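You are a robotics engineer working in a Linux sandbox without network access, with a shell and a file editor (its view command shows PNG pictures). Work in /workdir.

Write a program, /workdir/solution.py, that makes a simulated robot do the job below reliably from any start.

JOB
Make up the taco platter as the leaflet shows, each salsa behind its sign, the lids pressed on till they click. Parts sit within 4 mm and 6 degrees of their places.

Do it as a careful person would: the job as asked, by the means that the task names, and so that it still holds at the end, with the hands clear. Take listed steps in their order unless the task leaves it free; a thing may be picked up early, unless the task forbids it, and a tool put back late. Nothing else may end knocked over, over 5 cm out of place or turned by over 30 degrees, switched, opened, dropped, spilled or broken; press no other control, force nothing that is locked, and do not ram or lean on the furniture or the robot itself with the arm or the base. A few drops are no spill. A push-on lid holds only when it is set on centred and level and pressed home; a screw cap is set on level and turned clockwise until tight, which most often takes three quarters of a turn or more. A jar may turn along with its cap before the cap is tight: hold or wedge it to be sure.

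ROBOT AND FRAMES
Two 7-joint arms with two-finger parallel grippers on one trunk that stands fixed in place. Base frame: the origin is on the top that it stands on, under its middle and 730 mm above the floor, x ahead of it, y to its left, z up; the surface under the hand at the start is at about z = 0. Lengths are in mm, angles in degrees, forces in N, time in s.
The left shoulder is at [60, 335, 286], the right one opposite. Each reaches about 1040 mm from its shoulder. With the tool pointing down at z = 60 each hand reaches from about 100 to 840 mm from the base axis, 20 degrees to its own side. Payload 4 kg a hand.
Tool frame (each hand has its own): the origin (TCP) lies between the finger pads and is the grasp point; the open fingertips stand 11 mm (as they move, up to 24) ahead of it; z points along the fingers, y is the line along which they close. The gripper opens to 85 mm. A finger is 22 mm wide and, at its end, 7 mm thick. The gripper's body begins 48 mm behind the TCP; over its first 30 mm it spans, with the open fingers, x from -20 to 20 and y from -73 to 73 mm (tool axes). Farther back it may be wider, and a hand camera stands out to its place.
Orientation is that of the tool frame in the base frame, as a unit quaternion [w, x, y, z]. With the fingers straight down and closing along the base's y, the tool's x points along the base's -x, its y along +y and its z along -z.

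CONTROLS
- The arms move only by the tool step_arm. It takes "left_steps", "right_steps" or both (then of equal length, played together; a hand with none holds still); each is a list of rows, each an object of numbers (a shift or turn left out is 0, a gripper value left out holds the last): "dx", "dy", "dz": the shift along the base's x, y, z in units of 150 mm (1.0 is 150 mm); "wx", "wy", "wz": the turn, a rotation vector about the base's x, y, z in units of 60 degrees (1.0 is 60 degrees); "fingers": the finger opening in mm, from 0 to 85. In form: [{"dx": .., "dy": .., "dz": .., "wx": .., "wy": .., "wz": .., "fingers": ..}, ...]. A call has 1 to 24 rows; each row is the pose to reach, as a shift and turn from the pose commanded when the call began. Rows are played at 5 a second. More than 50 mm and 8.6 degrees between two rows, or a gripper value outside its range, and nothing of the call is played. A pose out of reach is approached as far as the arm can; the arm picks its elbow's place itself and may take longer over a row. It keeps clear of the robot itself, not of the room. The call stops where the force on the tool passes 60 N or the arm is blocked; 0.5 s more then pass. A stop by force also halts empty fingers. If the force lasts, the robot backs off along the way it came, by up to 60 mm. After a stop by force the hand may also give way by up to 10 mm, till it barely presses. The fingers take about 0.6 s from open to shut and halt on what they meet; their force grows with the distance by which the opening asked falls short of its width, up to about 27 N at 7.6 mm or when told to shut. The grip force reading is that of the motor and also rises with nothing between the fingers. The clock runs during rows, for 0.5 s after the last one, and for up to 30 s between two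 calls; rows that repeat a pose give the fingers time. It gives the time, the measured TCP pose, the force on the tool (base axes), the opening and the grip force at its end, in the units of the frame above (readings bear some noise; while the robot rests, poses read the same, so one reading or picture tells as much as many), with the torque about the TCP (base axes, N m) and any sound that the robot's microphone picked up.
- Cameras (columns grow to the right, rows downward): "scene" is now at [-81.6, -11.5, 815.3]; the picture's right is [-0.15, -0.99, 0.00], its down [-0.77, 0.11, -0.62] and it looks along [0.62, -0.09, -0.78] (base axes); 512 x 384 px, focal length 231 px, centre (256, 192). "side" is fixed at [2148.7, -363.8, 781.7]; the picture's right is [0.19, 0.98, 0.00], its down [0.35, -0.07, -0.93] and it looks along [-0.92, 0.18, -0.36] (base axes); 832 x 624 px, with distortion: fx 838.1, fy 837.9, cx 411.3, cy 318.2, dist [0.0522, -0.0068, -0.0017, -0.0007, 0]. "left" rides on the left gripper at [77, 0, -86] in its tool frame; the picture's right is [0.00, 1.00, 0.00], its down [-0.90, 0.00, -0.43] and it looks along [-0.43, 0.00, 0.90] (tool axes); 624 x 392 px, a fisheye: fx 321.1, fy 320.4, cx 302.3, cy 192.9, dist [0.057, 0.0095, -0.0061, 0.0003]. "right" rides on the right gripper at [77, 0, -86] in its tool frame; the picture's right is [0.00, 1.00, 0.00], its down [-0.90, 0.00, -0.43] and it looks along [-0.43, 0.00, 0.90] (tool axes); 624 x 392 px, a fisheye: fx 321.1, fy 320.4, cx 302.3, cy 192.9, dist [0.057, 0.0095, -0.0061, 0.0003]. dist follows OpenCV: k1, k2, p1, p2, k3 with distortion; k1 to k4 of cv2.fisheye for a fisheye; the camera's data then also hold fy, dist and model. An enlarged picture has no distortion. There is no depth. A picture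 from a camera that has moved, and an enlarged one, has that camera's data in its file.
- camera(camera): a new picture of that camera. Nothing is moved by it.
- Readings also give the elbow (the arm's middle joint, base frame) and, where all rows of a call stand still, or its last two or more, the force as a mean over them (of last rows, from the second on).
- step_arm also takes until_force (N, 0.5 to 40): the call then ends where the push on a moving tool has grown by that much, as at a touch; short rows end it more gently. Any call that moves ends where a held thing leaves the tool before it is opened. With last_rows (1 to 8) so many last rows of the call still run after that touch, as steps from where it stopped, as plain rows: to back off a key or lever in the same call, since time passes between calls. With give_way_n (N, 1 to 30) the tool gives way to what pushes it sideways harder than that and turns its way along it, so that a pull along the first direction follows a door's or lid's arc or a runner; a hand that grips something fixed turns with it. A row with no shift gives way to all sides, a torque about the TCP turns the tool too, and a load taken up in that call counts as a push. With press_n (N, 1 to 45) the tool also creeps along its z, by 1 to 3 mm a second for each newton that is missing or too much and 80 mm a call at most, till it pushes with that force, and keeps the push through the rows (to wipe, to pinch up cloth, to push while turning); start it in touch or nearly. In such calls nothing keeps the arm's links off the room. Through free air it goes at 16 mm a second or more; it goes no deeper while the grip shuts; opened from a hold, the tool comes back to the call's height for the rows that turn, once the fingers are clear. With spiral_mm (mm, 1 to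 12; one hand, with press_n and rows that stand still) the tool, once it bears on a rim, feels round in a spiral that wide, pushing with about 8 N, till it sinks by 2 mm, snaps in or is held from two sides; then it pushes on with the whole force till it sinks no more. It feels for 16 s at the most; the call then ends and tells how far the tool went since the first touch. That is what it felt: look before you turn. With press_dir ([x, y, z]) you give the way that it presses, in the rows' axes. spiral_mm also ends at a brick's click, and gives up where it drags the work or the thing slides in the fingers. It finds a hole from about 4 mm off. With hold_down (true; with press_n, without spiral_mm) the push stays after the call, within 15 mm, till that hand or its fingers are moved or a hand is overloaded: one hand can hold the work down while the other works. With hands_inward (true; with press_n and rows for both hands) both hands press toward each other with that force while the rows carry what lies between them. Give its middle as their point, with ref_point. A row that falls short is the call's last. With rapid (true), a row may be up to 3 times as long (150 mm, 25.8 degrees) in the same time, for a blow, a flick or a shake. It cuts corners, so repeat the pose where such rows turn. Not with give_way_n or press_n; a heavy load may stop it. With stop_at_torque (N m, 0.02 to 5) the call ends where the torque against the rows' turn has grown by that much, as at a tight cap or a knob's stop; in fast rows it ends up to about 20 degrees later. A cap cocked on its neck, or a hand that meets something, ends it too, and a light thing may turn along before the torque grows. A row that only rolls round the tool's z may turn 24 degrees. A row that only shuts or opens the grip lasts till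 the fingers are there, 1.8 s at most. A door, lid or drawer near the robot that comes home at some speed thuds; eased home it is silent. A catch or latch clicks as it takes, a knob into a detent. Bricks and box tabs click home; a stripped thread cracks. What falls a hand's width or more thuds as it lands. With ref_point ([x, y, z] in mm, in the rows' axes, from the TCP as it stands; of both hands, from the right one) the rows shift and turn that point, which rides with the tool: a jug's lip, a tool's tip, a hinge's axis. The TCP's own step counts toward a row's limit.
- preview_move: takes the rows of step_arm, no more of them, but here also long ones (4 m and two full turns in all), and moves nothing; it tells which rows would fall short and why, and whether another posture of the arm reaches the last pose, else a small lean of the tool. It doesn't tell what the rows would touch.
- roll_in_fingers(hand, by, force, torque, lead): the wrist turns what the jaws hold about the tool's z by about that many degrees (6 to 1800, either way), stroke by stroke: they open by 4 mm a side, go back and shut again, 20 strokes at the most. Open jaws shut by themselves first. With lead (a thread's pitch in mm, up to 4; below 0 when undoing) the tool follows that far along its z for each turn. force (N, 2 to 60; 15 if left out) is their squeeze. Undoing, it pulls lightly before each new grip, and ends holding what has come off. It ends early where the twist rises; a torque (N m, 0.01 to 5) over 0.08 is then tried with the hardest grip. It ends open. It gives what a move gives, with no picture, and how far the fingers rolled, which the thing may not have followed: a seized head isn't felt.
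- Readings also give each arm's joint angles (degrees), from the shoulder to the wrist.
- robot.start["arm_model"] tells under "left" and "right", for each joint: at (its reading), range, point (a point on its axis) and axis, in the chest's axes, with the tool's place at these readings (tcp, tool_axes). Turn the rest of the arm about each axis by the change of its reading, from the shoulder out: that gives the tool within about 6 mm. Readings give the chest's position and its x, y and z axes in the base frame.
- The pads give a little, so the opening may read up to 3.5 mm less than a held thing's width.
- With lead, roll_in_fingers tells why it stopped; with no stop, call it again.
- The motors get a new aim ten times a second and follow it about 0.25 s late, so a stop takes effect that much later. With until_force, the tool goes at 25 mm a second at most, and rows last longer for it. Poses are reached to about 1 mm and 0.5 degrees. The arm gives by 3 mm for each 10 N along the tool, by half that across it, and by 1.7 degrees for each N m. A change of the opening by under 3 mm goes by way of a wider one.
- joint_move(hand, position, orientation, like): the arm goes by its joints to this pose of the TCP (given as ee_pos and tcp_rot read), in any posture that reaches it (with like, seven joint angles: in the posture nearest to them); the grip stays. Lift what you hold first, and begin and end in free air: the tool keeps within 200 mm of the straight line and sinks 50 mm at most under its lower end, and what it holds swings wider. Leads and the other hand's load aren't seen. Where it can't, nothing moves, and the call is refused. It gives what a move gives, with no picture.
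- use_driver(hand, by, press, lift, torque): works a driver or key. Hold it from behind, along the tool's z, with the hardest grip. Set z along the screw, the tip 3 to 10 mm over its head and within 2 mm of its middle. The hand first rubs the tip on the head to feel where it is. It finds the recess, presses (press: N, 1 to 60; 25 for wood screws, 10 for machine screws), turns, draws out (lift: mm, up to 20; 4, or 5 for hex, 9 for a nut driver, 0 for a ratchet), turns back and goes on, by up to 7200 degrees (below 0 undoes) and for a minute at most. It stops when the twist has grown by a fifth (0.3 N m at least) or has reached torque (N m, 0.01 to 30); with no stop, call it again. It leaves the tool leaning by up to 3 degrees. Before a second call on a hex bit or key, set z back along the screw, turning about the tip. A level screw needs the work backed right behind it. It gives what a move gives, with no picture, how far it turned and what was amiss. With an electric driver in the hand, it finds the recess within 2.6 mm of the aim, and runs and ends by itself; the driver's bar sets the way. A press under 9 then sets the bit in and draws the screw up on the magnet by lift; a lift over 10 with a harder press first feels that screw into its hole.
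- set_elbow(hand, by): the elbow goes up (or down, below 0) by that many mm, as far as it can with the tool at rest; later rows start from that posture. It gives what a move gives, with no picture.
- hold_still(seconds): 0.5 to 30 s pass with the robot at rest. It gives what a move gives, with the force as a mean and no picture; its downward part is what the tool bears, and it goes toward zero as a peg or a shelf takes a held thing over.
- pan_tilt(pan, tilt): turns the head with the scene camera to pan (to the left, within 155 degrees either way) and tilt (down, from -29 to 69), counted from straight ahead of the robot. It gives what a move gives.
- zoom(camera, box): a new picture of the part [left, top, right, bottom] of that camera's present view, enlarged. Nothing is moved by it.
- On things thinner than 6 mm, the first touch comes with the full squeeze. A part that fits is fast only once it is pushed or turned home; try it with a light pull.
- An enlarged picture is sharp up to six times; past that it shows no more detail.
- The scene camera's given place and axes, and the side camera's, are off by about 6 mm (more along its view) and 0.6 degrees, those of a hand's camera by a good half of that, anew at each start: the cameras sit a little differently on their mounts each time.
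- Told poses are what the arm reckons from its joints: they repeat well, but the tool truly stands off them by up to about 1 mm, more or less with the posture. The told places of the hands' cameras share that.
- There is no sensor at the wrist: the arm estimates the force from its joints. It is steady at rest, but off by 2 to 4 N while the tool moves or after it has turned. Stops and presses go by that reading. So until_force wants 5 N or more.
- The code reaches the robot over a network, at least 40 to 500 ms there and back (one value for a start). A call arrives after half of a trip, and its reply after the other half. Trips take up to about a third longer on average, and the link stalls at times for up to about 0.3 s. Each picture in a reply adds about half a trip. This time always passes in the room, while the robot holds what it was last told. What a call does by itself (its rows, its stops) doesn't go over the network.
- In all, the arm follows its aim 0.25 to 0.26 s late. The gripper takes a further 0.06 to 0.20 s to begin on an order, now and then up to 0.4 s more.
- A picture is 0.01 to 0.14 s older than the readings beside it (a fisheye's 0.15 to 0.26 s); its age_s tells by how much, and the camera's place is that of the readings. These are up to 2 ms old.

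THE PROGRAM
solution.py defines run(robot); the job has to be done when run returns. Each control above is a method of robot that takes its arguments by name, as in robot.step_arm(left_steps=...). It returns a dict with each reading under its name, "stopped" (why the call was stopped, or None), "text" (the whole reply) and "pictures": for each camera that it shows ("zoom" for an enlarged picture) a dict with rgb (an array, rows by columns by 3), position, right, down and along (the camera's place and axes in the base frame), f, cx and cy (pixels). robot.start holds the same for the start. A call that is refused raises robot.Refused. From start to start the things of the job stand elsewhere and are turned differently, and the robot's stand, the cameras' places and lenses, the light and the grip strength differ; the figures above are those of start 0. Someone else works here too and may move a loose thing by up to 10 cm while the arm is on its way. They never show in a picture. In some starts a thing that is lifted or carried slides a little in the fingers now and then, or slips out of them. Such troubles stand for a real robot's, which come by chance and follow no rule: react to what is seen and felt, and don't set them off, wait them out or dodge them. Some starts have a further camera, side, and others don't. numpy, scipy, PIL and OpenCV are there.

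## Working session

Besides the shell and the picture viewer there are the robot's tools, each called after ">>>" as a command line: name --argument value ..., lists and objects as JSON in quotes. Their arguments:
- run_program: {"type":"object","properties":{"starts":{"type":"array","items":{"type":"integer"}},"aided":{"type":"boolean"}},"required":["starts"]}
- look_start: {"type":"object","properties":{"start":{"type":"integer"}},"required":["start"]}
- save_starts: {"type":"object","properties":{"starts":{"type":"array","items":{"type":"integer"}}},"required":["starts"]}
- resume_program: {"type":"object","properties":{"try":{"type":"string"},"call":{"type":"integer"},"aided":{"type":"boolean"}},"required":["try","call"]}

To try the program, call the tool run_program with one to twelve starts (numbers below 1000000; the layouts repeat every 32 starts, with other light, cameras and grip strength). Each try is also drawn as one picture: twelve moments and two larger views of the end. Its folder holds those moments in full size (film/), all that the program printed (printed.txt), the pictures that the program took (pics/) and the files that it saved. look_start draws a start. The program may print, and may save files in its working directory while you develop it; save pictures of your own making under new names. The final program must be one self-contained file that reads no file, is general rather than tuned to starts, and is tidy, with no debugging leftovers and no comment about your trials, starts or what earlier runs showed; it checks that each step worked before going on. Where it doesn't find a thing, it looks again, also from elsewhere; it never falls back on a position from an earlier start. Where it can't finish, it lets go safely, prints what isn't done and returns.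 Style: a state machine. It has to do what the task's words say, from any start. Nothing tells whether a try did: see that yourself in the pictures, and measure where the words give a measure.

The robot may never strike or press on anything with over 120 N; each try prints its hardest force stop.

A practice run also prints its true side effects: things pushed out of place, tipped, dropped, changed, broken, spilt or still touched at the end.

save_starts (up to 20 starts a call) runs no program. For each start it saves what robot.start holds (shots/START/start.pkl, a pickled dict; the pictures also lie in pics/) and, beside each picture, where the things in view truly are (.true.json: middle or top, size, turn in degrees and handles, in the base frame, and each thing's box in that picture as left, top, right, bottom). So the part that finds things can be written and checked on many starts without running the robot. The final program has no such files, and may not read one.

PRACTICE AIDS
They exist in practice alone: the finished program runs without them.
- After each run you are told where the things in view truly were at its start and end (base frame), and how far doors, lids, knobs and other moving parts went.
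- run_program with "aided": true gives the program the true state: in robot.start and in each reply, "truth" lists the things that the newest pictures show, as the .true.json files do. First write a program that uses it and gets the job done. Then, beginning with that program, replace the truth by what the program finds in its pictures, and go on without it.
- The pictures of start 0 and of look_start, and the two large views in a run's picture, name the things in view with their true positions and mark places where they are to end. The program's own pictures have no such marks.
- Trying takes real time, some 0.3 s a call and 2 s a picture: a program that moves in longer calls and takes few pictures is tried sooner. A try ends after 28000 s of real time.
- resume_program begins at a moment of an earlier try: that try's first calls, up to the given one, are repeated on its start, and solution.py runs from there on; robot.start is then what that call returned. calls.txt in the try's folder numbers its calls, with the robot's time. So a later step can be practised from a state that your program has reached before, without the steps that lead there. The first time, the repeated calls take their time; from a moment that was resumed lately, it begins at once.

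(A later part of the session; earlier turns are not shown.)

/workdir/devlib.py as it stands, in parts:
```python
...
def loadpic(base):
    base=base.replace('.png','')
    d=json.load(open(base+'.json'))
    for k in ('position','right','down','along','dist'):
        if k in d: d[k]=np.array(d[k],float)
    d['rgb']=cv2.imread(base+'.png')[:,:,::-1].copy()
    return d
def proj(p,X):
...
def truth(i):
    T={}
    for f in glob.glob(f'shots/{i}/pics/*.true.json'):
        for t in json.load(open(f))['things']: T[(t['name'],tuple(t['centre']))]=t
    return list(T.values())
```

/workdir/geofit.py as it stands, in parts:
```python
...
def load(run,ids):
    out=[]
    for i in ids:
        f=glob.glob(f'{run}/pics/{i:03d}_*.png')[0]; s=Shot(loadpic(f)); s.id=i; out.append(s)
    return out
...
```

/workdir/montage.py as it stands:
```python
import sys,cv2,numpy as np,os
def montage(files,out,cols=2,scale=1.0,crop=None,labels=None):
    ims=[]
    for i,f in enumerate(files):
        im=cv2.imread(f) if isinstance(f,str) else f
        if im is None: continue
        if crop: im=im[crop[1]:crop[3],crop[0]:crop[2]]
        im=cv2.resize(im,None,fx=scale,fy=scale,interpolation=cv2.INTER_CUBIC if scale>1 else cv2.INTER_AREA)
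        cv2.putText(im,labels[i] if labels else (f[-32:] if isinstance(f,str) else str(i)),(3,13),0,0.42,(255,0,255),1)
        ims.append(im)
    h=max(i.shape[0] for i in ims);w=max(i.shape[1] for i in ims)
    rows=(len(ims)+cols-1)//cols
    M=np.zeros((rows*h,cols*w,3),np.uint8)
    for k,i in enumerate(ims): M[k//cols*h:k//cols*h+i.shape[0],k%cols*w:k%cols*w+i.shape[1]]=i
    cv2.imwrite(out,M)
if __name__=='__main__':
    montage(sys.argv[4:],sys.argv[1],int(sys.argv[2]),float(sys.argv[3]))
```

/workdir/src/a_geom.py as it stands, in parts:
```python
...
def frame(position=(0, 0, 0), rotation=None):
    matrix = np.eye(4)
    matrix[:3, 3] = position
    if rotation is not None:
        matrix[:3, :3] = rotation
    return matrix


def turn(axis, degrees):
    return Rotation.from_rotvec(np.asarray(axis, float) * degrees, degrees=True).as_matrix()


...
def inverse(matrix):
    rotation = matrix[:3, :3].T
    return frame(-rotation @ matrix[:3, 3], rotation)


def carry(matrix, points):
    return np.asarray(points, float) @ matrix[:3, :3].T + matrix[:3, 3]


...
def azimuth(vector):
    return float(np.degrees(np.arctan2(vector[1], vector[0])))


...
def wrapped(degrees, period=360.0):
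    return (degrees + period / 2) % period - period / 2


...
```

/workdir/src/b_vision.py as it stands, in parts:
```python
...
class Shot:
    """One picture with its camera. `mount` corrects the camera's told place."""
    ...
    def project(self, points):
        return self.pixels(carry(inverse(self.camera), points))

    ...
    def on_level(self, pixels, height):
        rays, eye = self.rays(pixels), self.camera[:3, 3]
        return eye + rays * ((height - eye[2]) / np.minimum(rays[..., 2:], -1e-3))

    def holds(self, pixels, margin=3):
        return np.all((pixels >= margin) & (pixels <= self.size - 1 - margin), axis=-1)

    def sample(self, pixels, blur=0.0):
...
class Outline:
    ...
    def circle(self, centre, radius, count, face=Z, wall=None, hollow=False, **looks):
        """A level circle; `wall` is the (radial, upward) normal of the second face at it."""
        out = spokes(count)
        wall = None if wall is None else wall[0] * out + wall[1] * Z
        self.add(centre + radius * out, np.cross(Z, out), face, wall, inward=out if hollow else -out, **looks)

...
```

View /workdir/view/a.png

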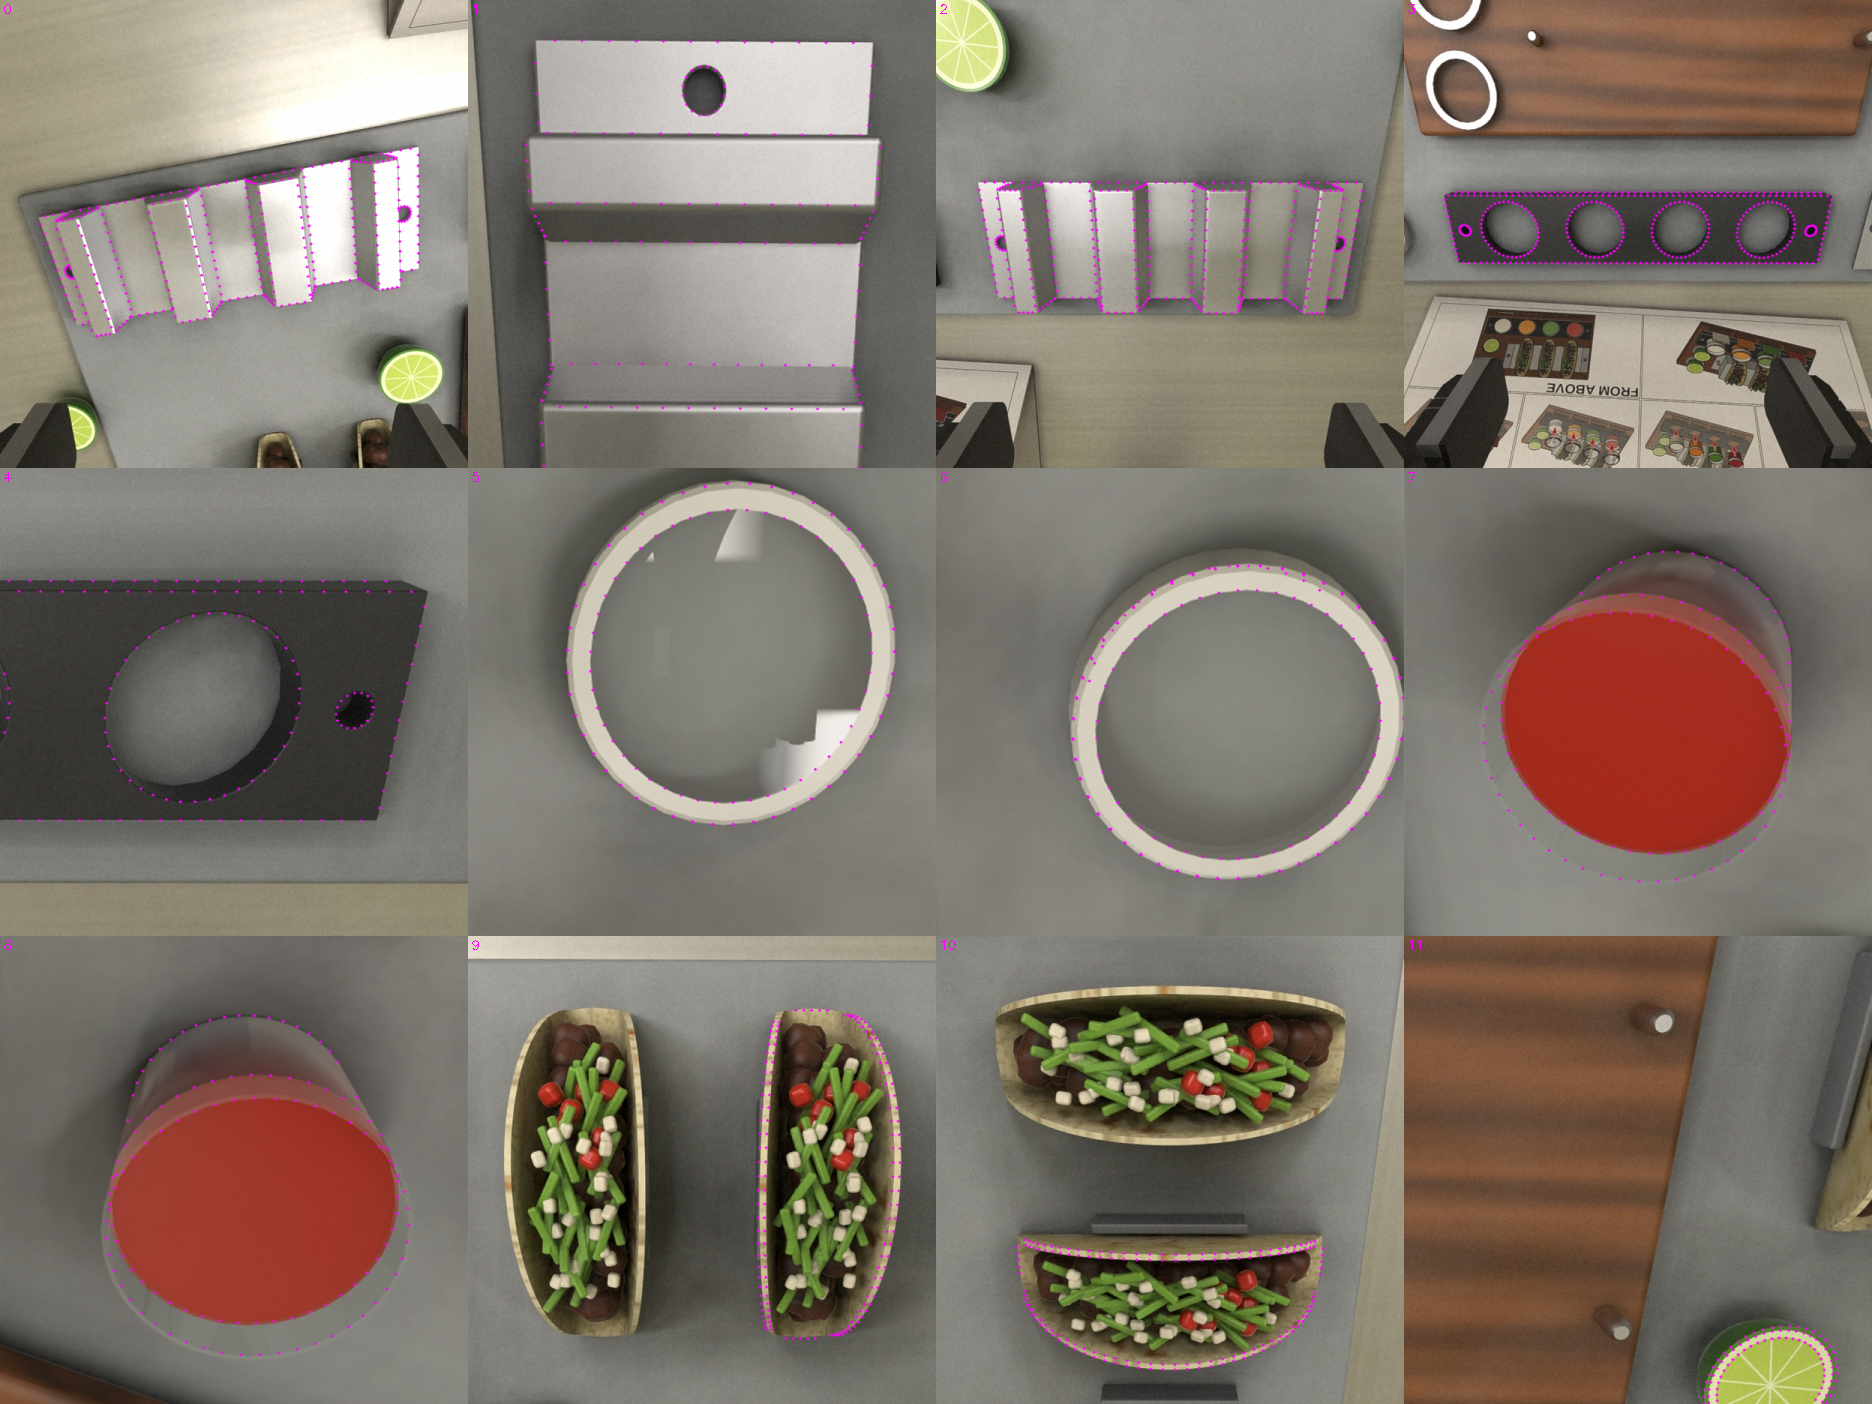

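```bash
cd /workdir; cat > g3.py <<'E'
from devlib import *
from montage import montage
def tri(obs):
    from scipy.optimize import least_squares
    r=least_squares(lambda X:np.concatenate([proj(p,X)[0]-uv for p,uv in obs]),[400,0,100]); return r.x.round(1),np.abs(r.fun).max().round(1)
ims=[]
for i in (1,12,20,30):
    b=[t for t in truth(i) if 'board' in t['name']][0]['centre']
    for cam in ('side','scene','right'):
        p=loadpic(f'shots/{i}/pics/000_{cam}'); im=p['rgb'][:,:,::-1].copy()
        def L(a,c,col=(255,0,255)):
            P=np.linspace(a,c,30)+[b[0],b[1],0]
            for u in proj(p,P): 
                if np.abs(u).max()<3000: cv2.circle(im,tuple(int(v) for v in u),1,col,-1)
        L([-500,-575,0],[160,-575,0]); L([160,-575,0],[160,550,0]); L([-500,550,0],[160,550,0]); L([-500,640,170],[160,640,170],(0,255,255))
        if i==1:
            L([-262,-185,0],[-262,200,0],(0,0,255)); L([-375,-185,280],[-375,200,280],(0,0,255))
        ims.append(im if cam!='side' else im[130:522,100:724])
montage(ims,'view/a.png',3,1)
E
python g3.py
```

```text
(no output)
```

View /workdir/view/a.png

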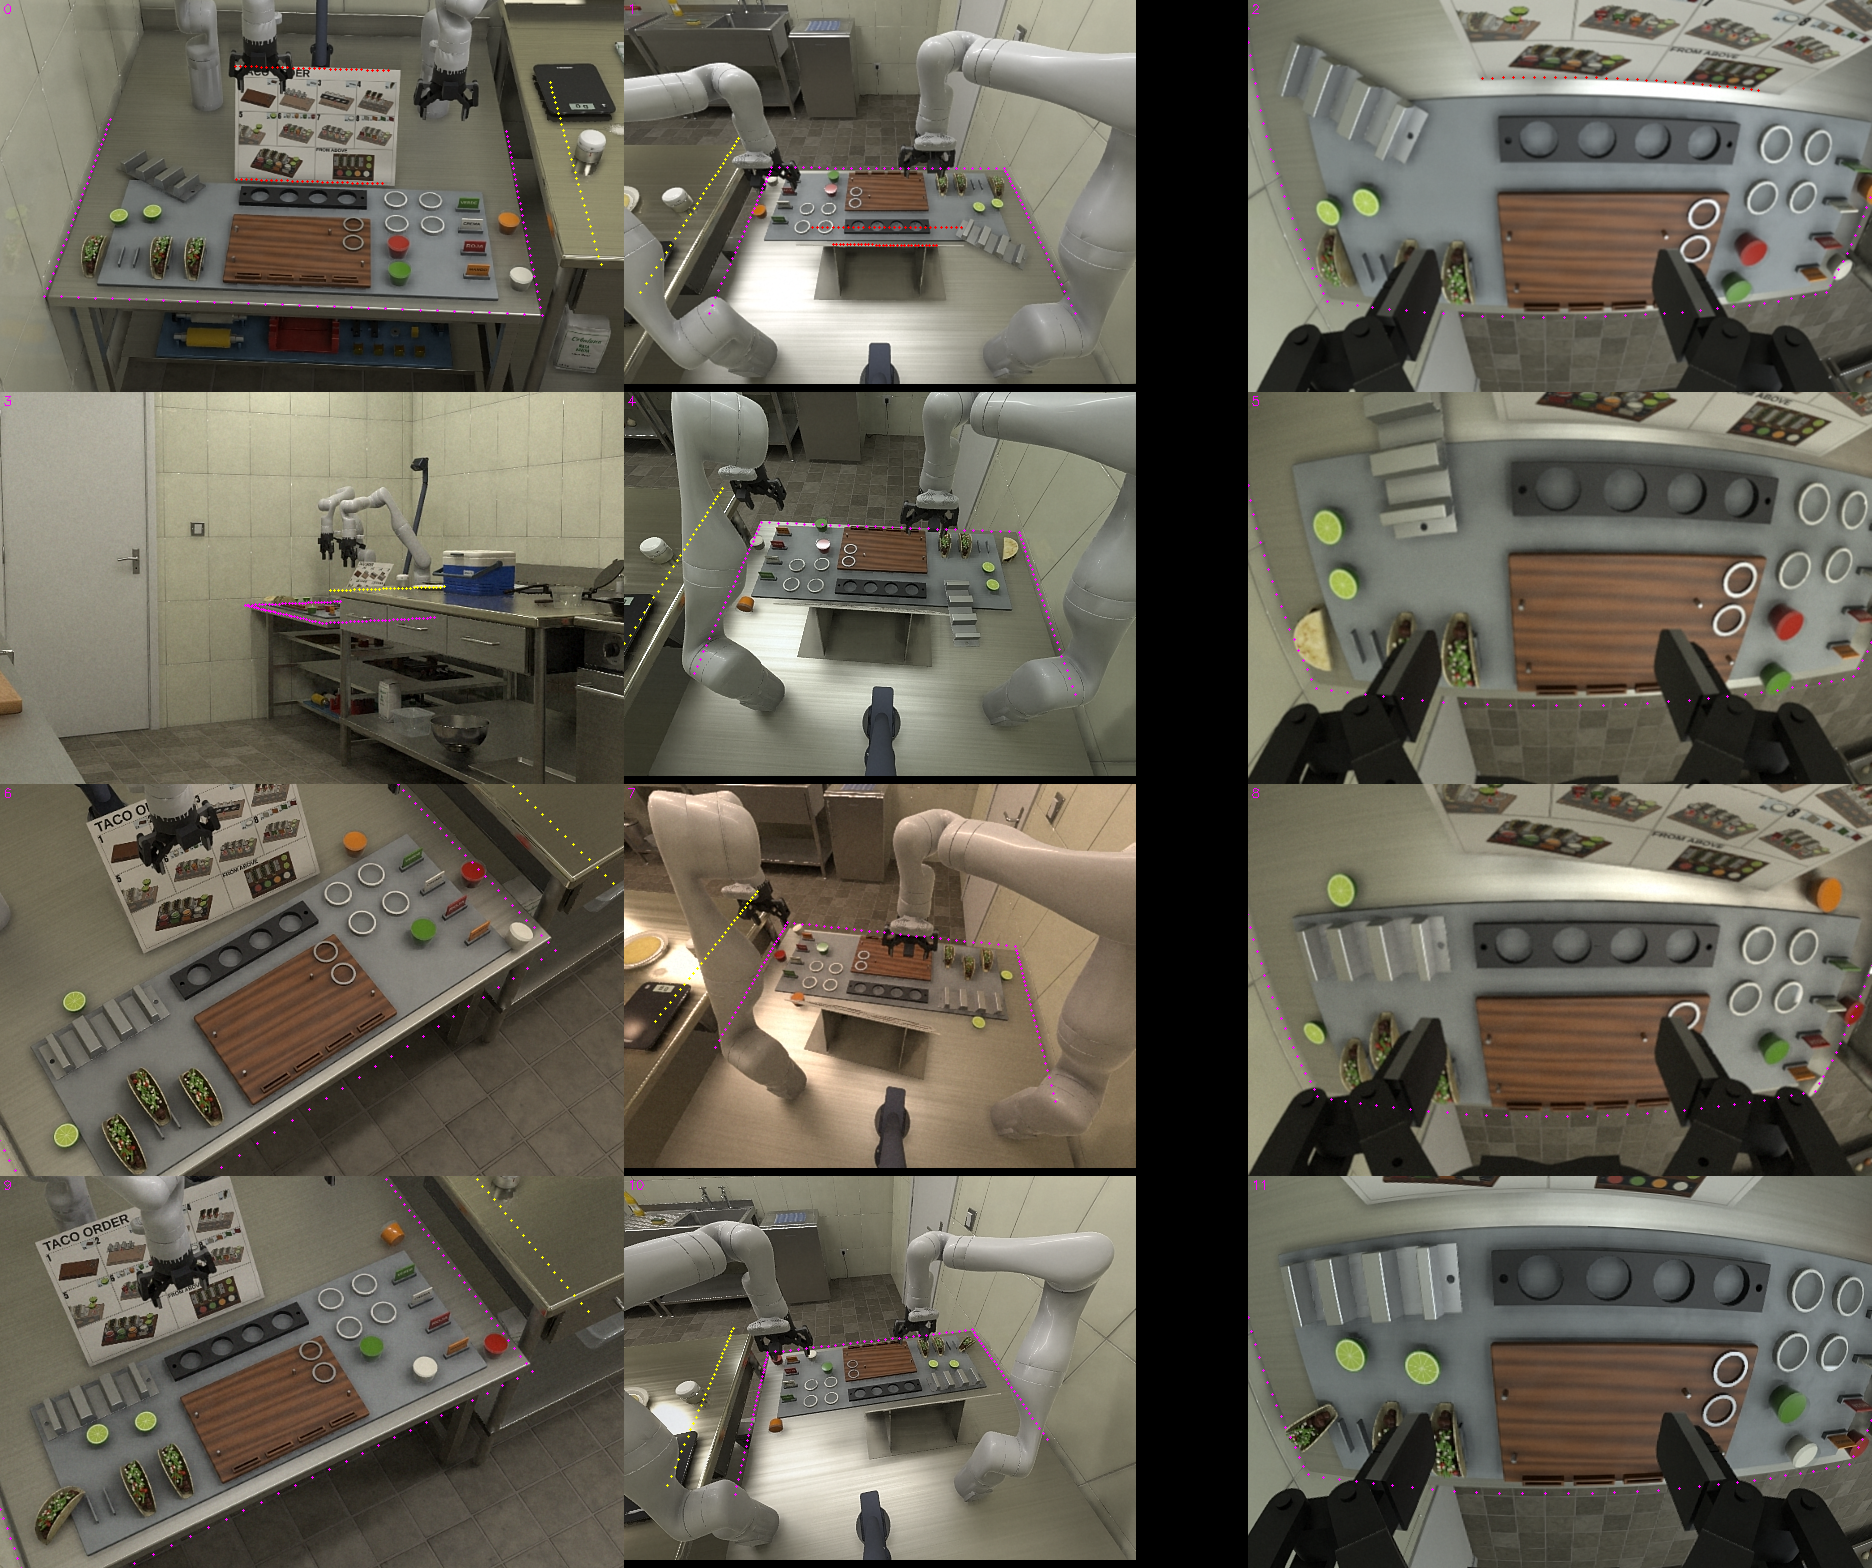

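```bash
cd /workdir; cat > g4.py <<'E'
from geofit import *
from scipy.optimize import least_squares
S=load('runs/003_start1',[2,3,4,5]); r4=load('runs/004_start1',[4,5]); sc=Shot(loadpic('runs/003_start1/pics/000_scene'))
def corners(p):
    x,y,yaw,lean,W,H,z=p; T=frame([x,y,z],turn(Z,yaw)@turn(Y,-lean))
    return carry(T,[[0,-W/2,H],[0,W/2,H],[0,-W/2,0],[0,W/2,0]])
def res(p):
    C=corners(p); r=[(s.project(c)-uv)/5 for s,c,uv in zip(S,C,[(93,27),(790,72),(102,542),(725,588)])]
    r.append(r4[0].project(C[2])-(308,199)); r.append(r4[0].project(C[3])-(47,198)); r.append((r4[1].project(C[2])-(953-624,364))/2)
    r.append([(p[6]-4)/2]); r.append([sc.project(C[0])[1]-244])
    return np.concatenate(r)
r=least_squares(res,[400,-25,0,25,400,300,3]); print(r.x.round(1),r.fun.round(1)); print(corners(r.x).round())
# counter edge from side views
for i,uv in ((1,(100+527,130+32)),(1,(100+560,130+258))):
    from devlib import *
    p=loadpic(f'shots/{i}/pics/000_side'); s=Shot(p); print([s.on_level(np.array(uv,float),z).round() for z in (130,170,200)])
for uv in ((739-624,145),(712-624,210)): print([sc.on_level(np.array(uv,float),z).round() for z in (130,170,200)])
E
python g4.py
```

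```text
[ 4.056e+02 -2.600e+00 -1.000e-01  3.050e+01  4.191e+02  2.981e+02
  3.000e+00] [ 2.   0.4  0.2 -0.3  1.6 -1.5  0.8 -1.7  2.  -0.9  1.3 -1.   1.2 -0.9
 -0.5 -0.4]
[[ 254. -212.  260.]
 [ 255.  207.  260.]
 [ 405. -212.    3.]
 [ 406.  207.    3.]]
[array([-154.,  609.,  130.]), array([-89., 593., 170.]), array([-40., 581., 200.])]
[array([773., 550., 130.]), array([811., 536., 170.]), array([840., 525., 200.])]
[array([830., 630., 130.]), array([778., 593., 170.]), array([738., 566., 200.])]
[array([462., 585., 130.]), array([431., 551., 170.]), array([408., 526., 200.])]
```

```bash
cd /workdir; cat > g5.py <<'E'
from geofit import *
from devlib import truth
np.set_printoptions(suppress=True,linewidth=200,precision=2)
rows={}
for i in range(32):
    d=pickle.load(open(f'shots/{i}/start.pkl','rb')); out=[]
    for h in ('left','right'):
        q=d[h+'_tcp_rot']; T=frame(d[h+'_ee_pos'],Rotation.from_quat(q[1:]+q[:1]).as_matrix()); s=Shot(d['pictures'][h]); M=inverse(T)@s.told
        out+=[h[0],np.round(d[h+'_ee_pos']),round(azimuth(T[:3,0])),M[:3,3].round(),M[:3,2].round(2),s.focal[0],s.size,d[h+'_joint angles'][6]]
        tr=truth(i); b=np.array([t for t in tr if 'board' in t['name']][0]['centre'])
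        def col(P):
            uv=s.project(np.array(P,float)); 
            return np.median(s.sample(uv[s.holds(uv)]),0) if s.holds(uv).any() else None
        mat=col([b+[x,y,-16] for x,y in ((-130,-100),(-130,0),(-130,100),(-130,180),(-50,-190),(-50,190))])
        if mat is None: continue
        rows.setdefault('mat',[]).append(mat)
        for t in tr:
            c=np.array(t['centre'])
            if t['tilt']>20: continue
            dz={'cup':12,'alf':12,'ard':0,'ail':7}.get(t['name'][-3:])
            if dz is None or abs(c[1]-T[1,3])>260 or c[0]-T[0,3]>170: continue
            v=col([c+[x,y,dz] for x in (-8,0,8) for y in (-8,0,8)])
            if v is not None: rows.setdefault(t['name'],[]).append(v/mat*128)
    if i<10: print(i,*out,d['chest position'],d['pictures']['scene']['f'])
for k,v in rows.items():
    v=np.array(v); hsv=cv2.cvtColor(np.float32(v[None]/255),cv2.COLOR_RGB2HSV)[0]
    print(k,len(v),'rgb',np.percentile(v,[5,50,95],axis=0).round().tolist(),'hsv',np.percentile(np.column_stack([wrapped(hsv[:,0]),hsv[:,1:]]),[5,50,95],axis=0).T.round(2).tolist())
E
python g5.py
```

```text
0 l [411. 205. 354.] -180 [ 76.   0. -86.] [-0.43 -0.    0.9 ] 321.1 [624 392] 157.5 r [ 422. -185.  331.] 180 [ 77.   0. -87.] [-0.43 -0.    0.9 ] 321.1 [624 392] 141.4 [0.0, -0.1, 285.8] 230.6
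1 l [450. 306. 273.] 180 [ 77.   1. -86.] [-0.43 -0.    0.9 ] 321.1 [624 392] 138.6 r [ 443. -123.  331.] 180 [ 77.  -0. -87.] [-0.43  0.    0.9 ] 321.1 [624 392] 140.1 [0.0, -0.1, 285.8] 250.9
2 l [541. 287. 272.] -180 [ 77.  -0. -86.] [-0.43 -0.    0.9 ] 321.1 [624 392] 140.6 r [366. -86. 356.] 180 [ 77.   0. -86.] [-0.43  0.    0.9 ] 321.1 [624 392] 137.6 [0.1, 0.2, 285.8] 216.8
3 l [374. 684. 297.] 180 [ 78.   0. -86.] [-0.43 -0.    0.9 ] 321.1 [624 392] -122.0 r [ 446. -114.  288.] 180 [ 77.   0. -87.] [-0.43 -0.    0.9 ] 321.1 [624 392] 138.7 [0.0, 0.1, 285.7] 246.2
4 l [477. 259. 313.] -180 [ 76.   0. -86.] [-0.43 -0.    0.9 ] 321.1 [624 392] 155.4 r [ 444. -120.  326.] 180 [ 77.  -0. -87.] [-0.43  0.    0.9 ] 321.1 [624 392] 139.1 [0.0, 0.0, 285.8] 212.6
5 l [481. 253. 262.] 180 [ 77.  -0. -86.] [-0.43  0.    0.9 ] 321.1 [624 392] 152.4 r [ 440. -135.  277.] 180 [ 77.   0. -86.] [-0.43 -0.    0.9 ] 321.1 [624 392] 140.5 [0.1, -0.1, 285.8] 229.4
6 l [416. 196. 290.] 180 [ 76.   0. -86.] [-0.43  0.    0.9 ] 321.1 [624 392] 151.5 r [ 423. -179.  257.] 180 [ 77.  -0. -87.] [-0.43  0.    0.9 ] 321.1 [624 392] 141.4 [-0.0, 0.1, 286.0] 221.1
7 l [409. 210. 287.] 180 [ 77.   0. -86.] [-0.43  0.    0.9 ] 321.1 [624 392] 150.4 r [ 419. -188.  358.] 180 [ 77.   0. -86.] [-0.43 -0.    0.9 ] 321.1 [624 392] 146.5 [0.1, -0.1, 285.8] 227.7
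8 l [467. 376. 306.] -180 [ 76.  -0. -86.] [-0.43  0.    0.9 ] 321.1 [624 392] -150.2 r [371. -58. 350.] 180 [ 77.   0. -87.] [-0.43  0.    0.9 ] 321.1 [624 392] 136.3 [-0.0, -0.1, 285.9] 237.8
9 l [475. 264. 310.] 180 [ 77.   0. -86.] [-0.43  0.    0.9 ] 321.1 [624 392] 156.1 r [367. -86. 328.] 180 [ 77.  -0. -87.] [-0.43  0.    0.9 ] 321.1 [624 392] 138.1 [0.0, -0.0, 285.6] 242.1
mat 64 rgb [[111.0, 111.0, 107.0], [131.0, 133.0, 128.0], [160.0, 161.0, 151.0]] hsv [[-153.26, 60.64, 167.18], [0.01, 0.06, 0.13], [0.44, 0.53, 0.64]]
orange salsa cup 18 rgb [[194.0, 115.0, 30.0], [210.0, 129.0, 45.0], [235.0, 175.0, 150.0]] hsv [[22.56, 30.01, 32.29], [0.31, 0.78, 0.86], [0.76, 0.82, 0.92]]
black salsa rail 39 rgb [[51.0, 51.0, 49.0], [71.0, 69.0, 69.0], [79.0, 78.0, 78.0]] hsv [[-41.16, -3.13, 41.8], [0.02, 0.03, 0.05], [0.2, 0.28, 0.31]]
lime half 18 rgb [[160.0, 173.0, 82.0], [177.0, 191.0, 93.0], [186.0, 200.0, 101.0]] hsv [[67.96, 68.53, 69.59], [0.49, 0.52, 0.54], [0.68, 0.75, 0.79]]
red salsa cup 19 rgb [[142.0, 42.0, 29.0], [162.0, 51.0, 42.0], [175.0, 93.0, 89.0]] hsv [[2.09, 5.22, 6.08], [0.42, 0.76, 0.82], [0.56, 0.64, 0.68]]
green salsa cup 8 rgb [[82.0, 123.0, 38.0], [93.0, 136.0, 43.0], [99.0, 141.0, 52.0]] hsv [[86.92, 88.24, 89.25], [0.63, 0.68, 0.7], [0.48, 0.53, 0.55]]
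white salsa cup 7 rgb [[197.0, 199.0, 189.0], [209.0, 205.0, 197.0], [229.0, 219.0, 217.0]] hsv [[-86.55, 38.57, 120.5], [0.01, 0.1, 0.13], [0.78, 0.84, 0.9]]
serving board 14 rgb [[122.0, 85.0, 56.0], [132.0, 92.0, 68.0], [140.0, 99.0, 78.0]] hsv [[20.31, 21.68, 23.62], [0.43, 0.47, 0.57], [0.48, 0.52, 0.55]]
```

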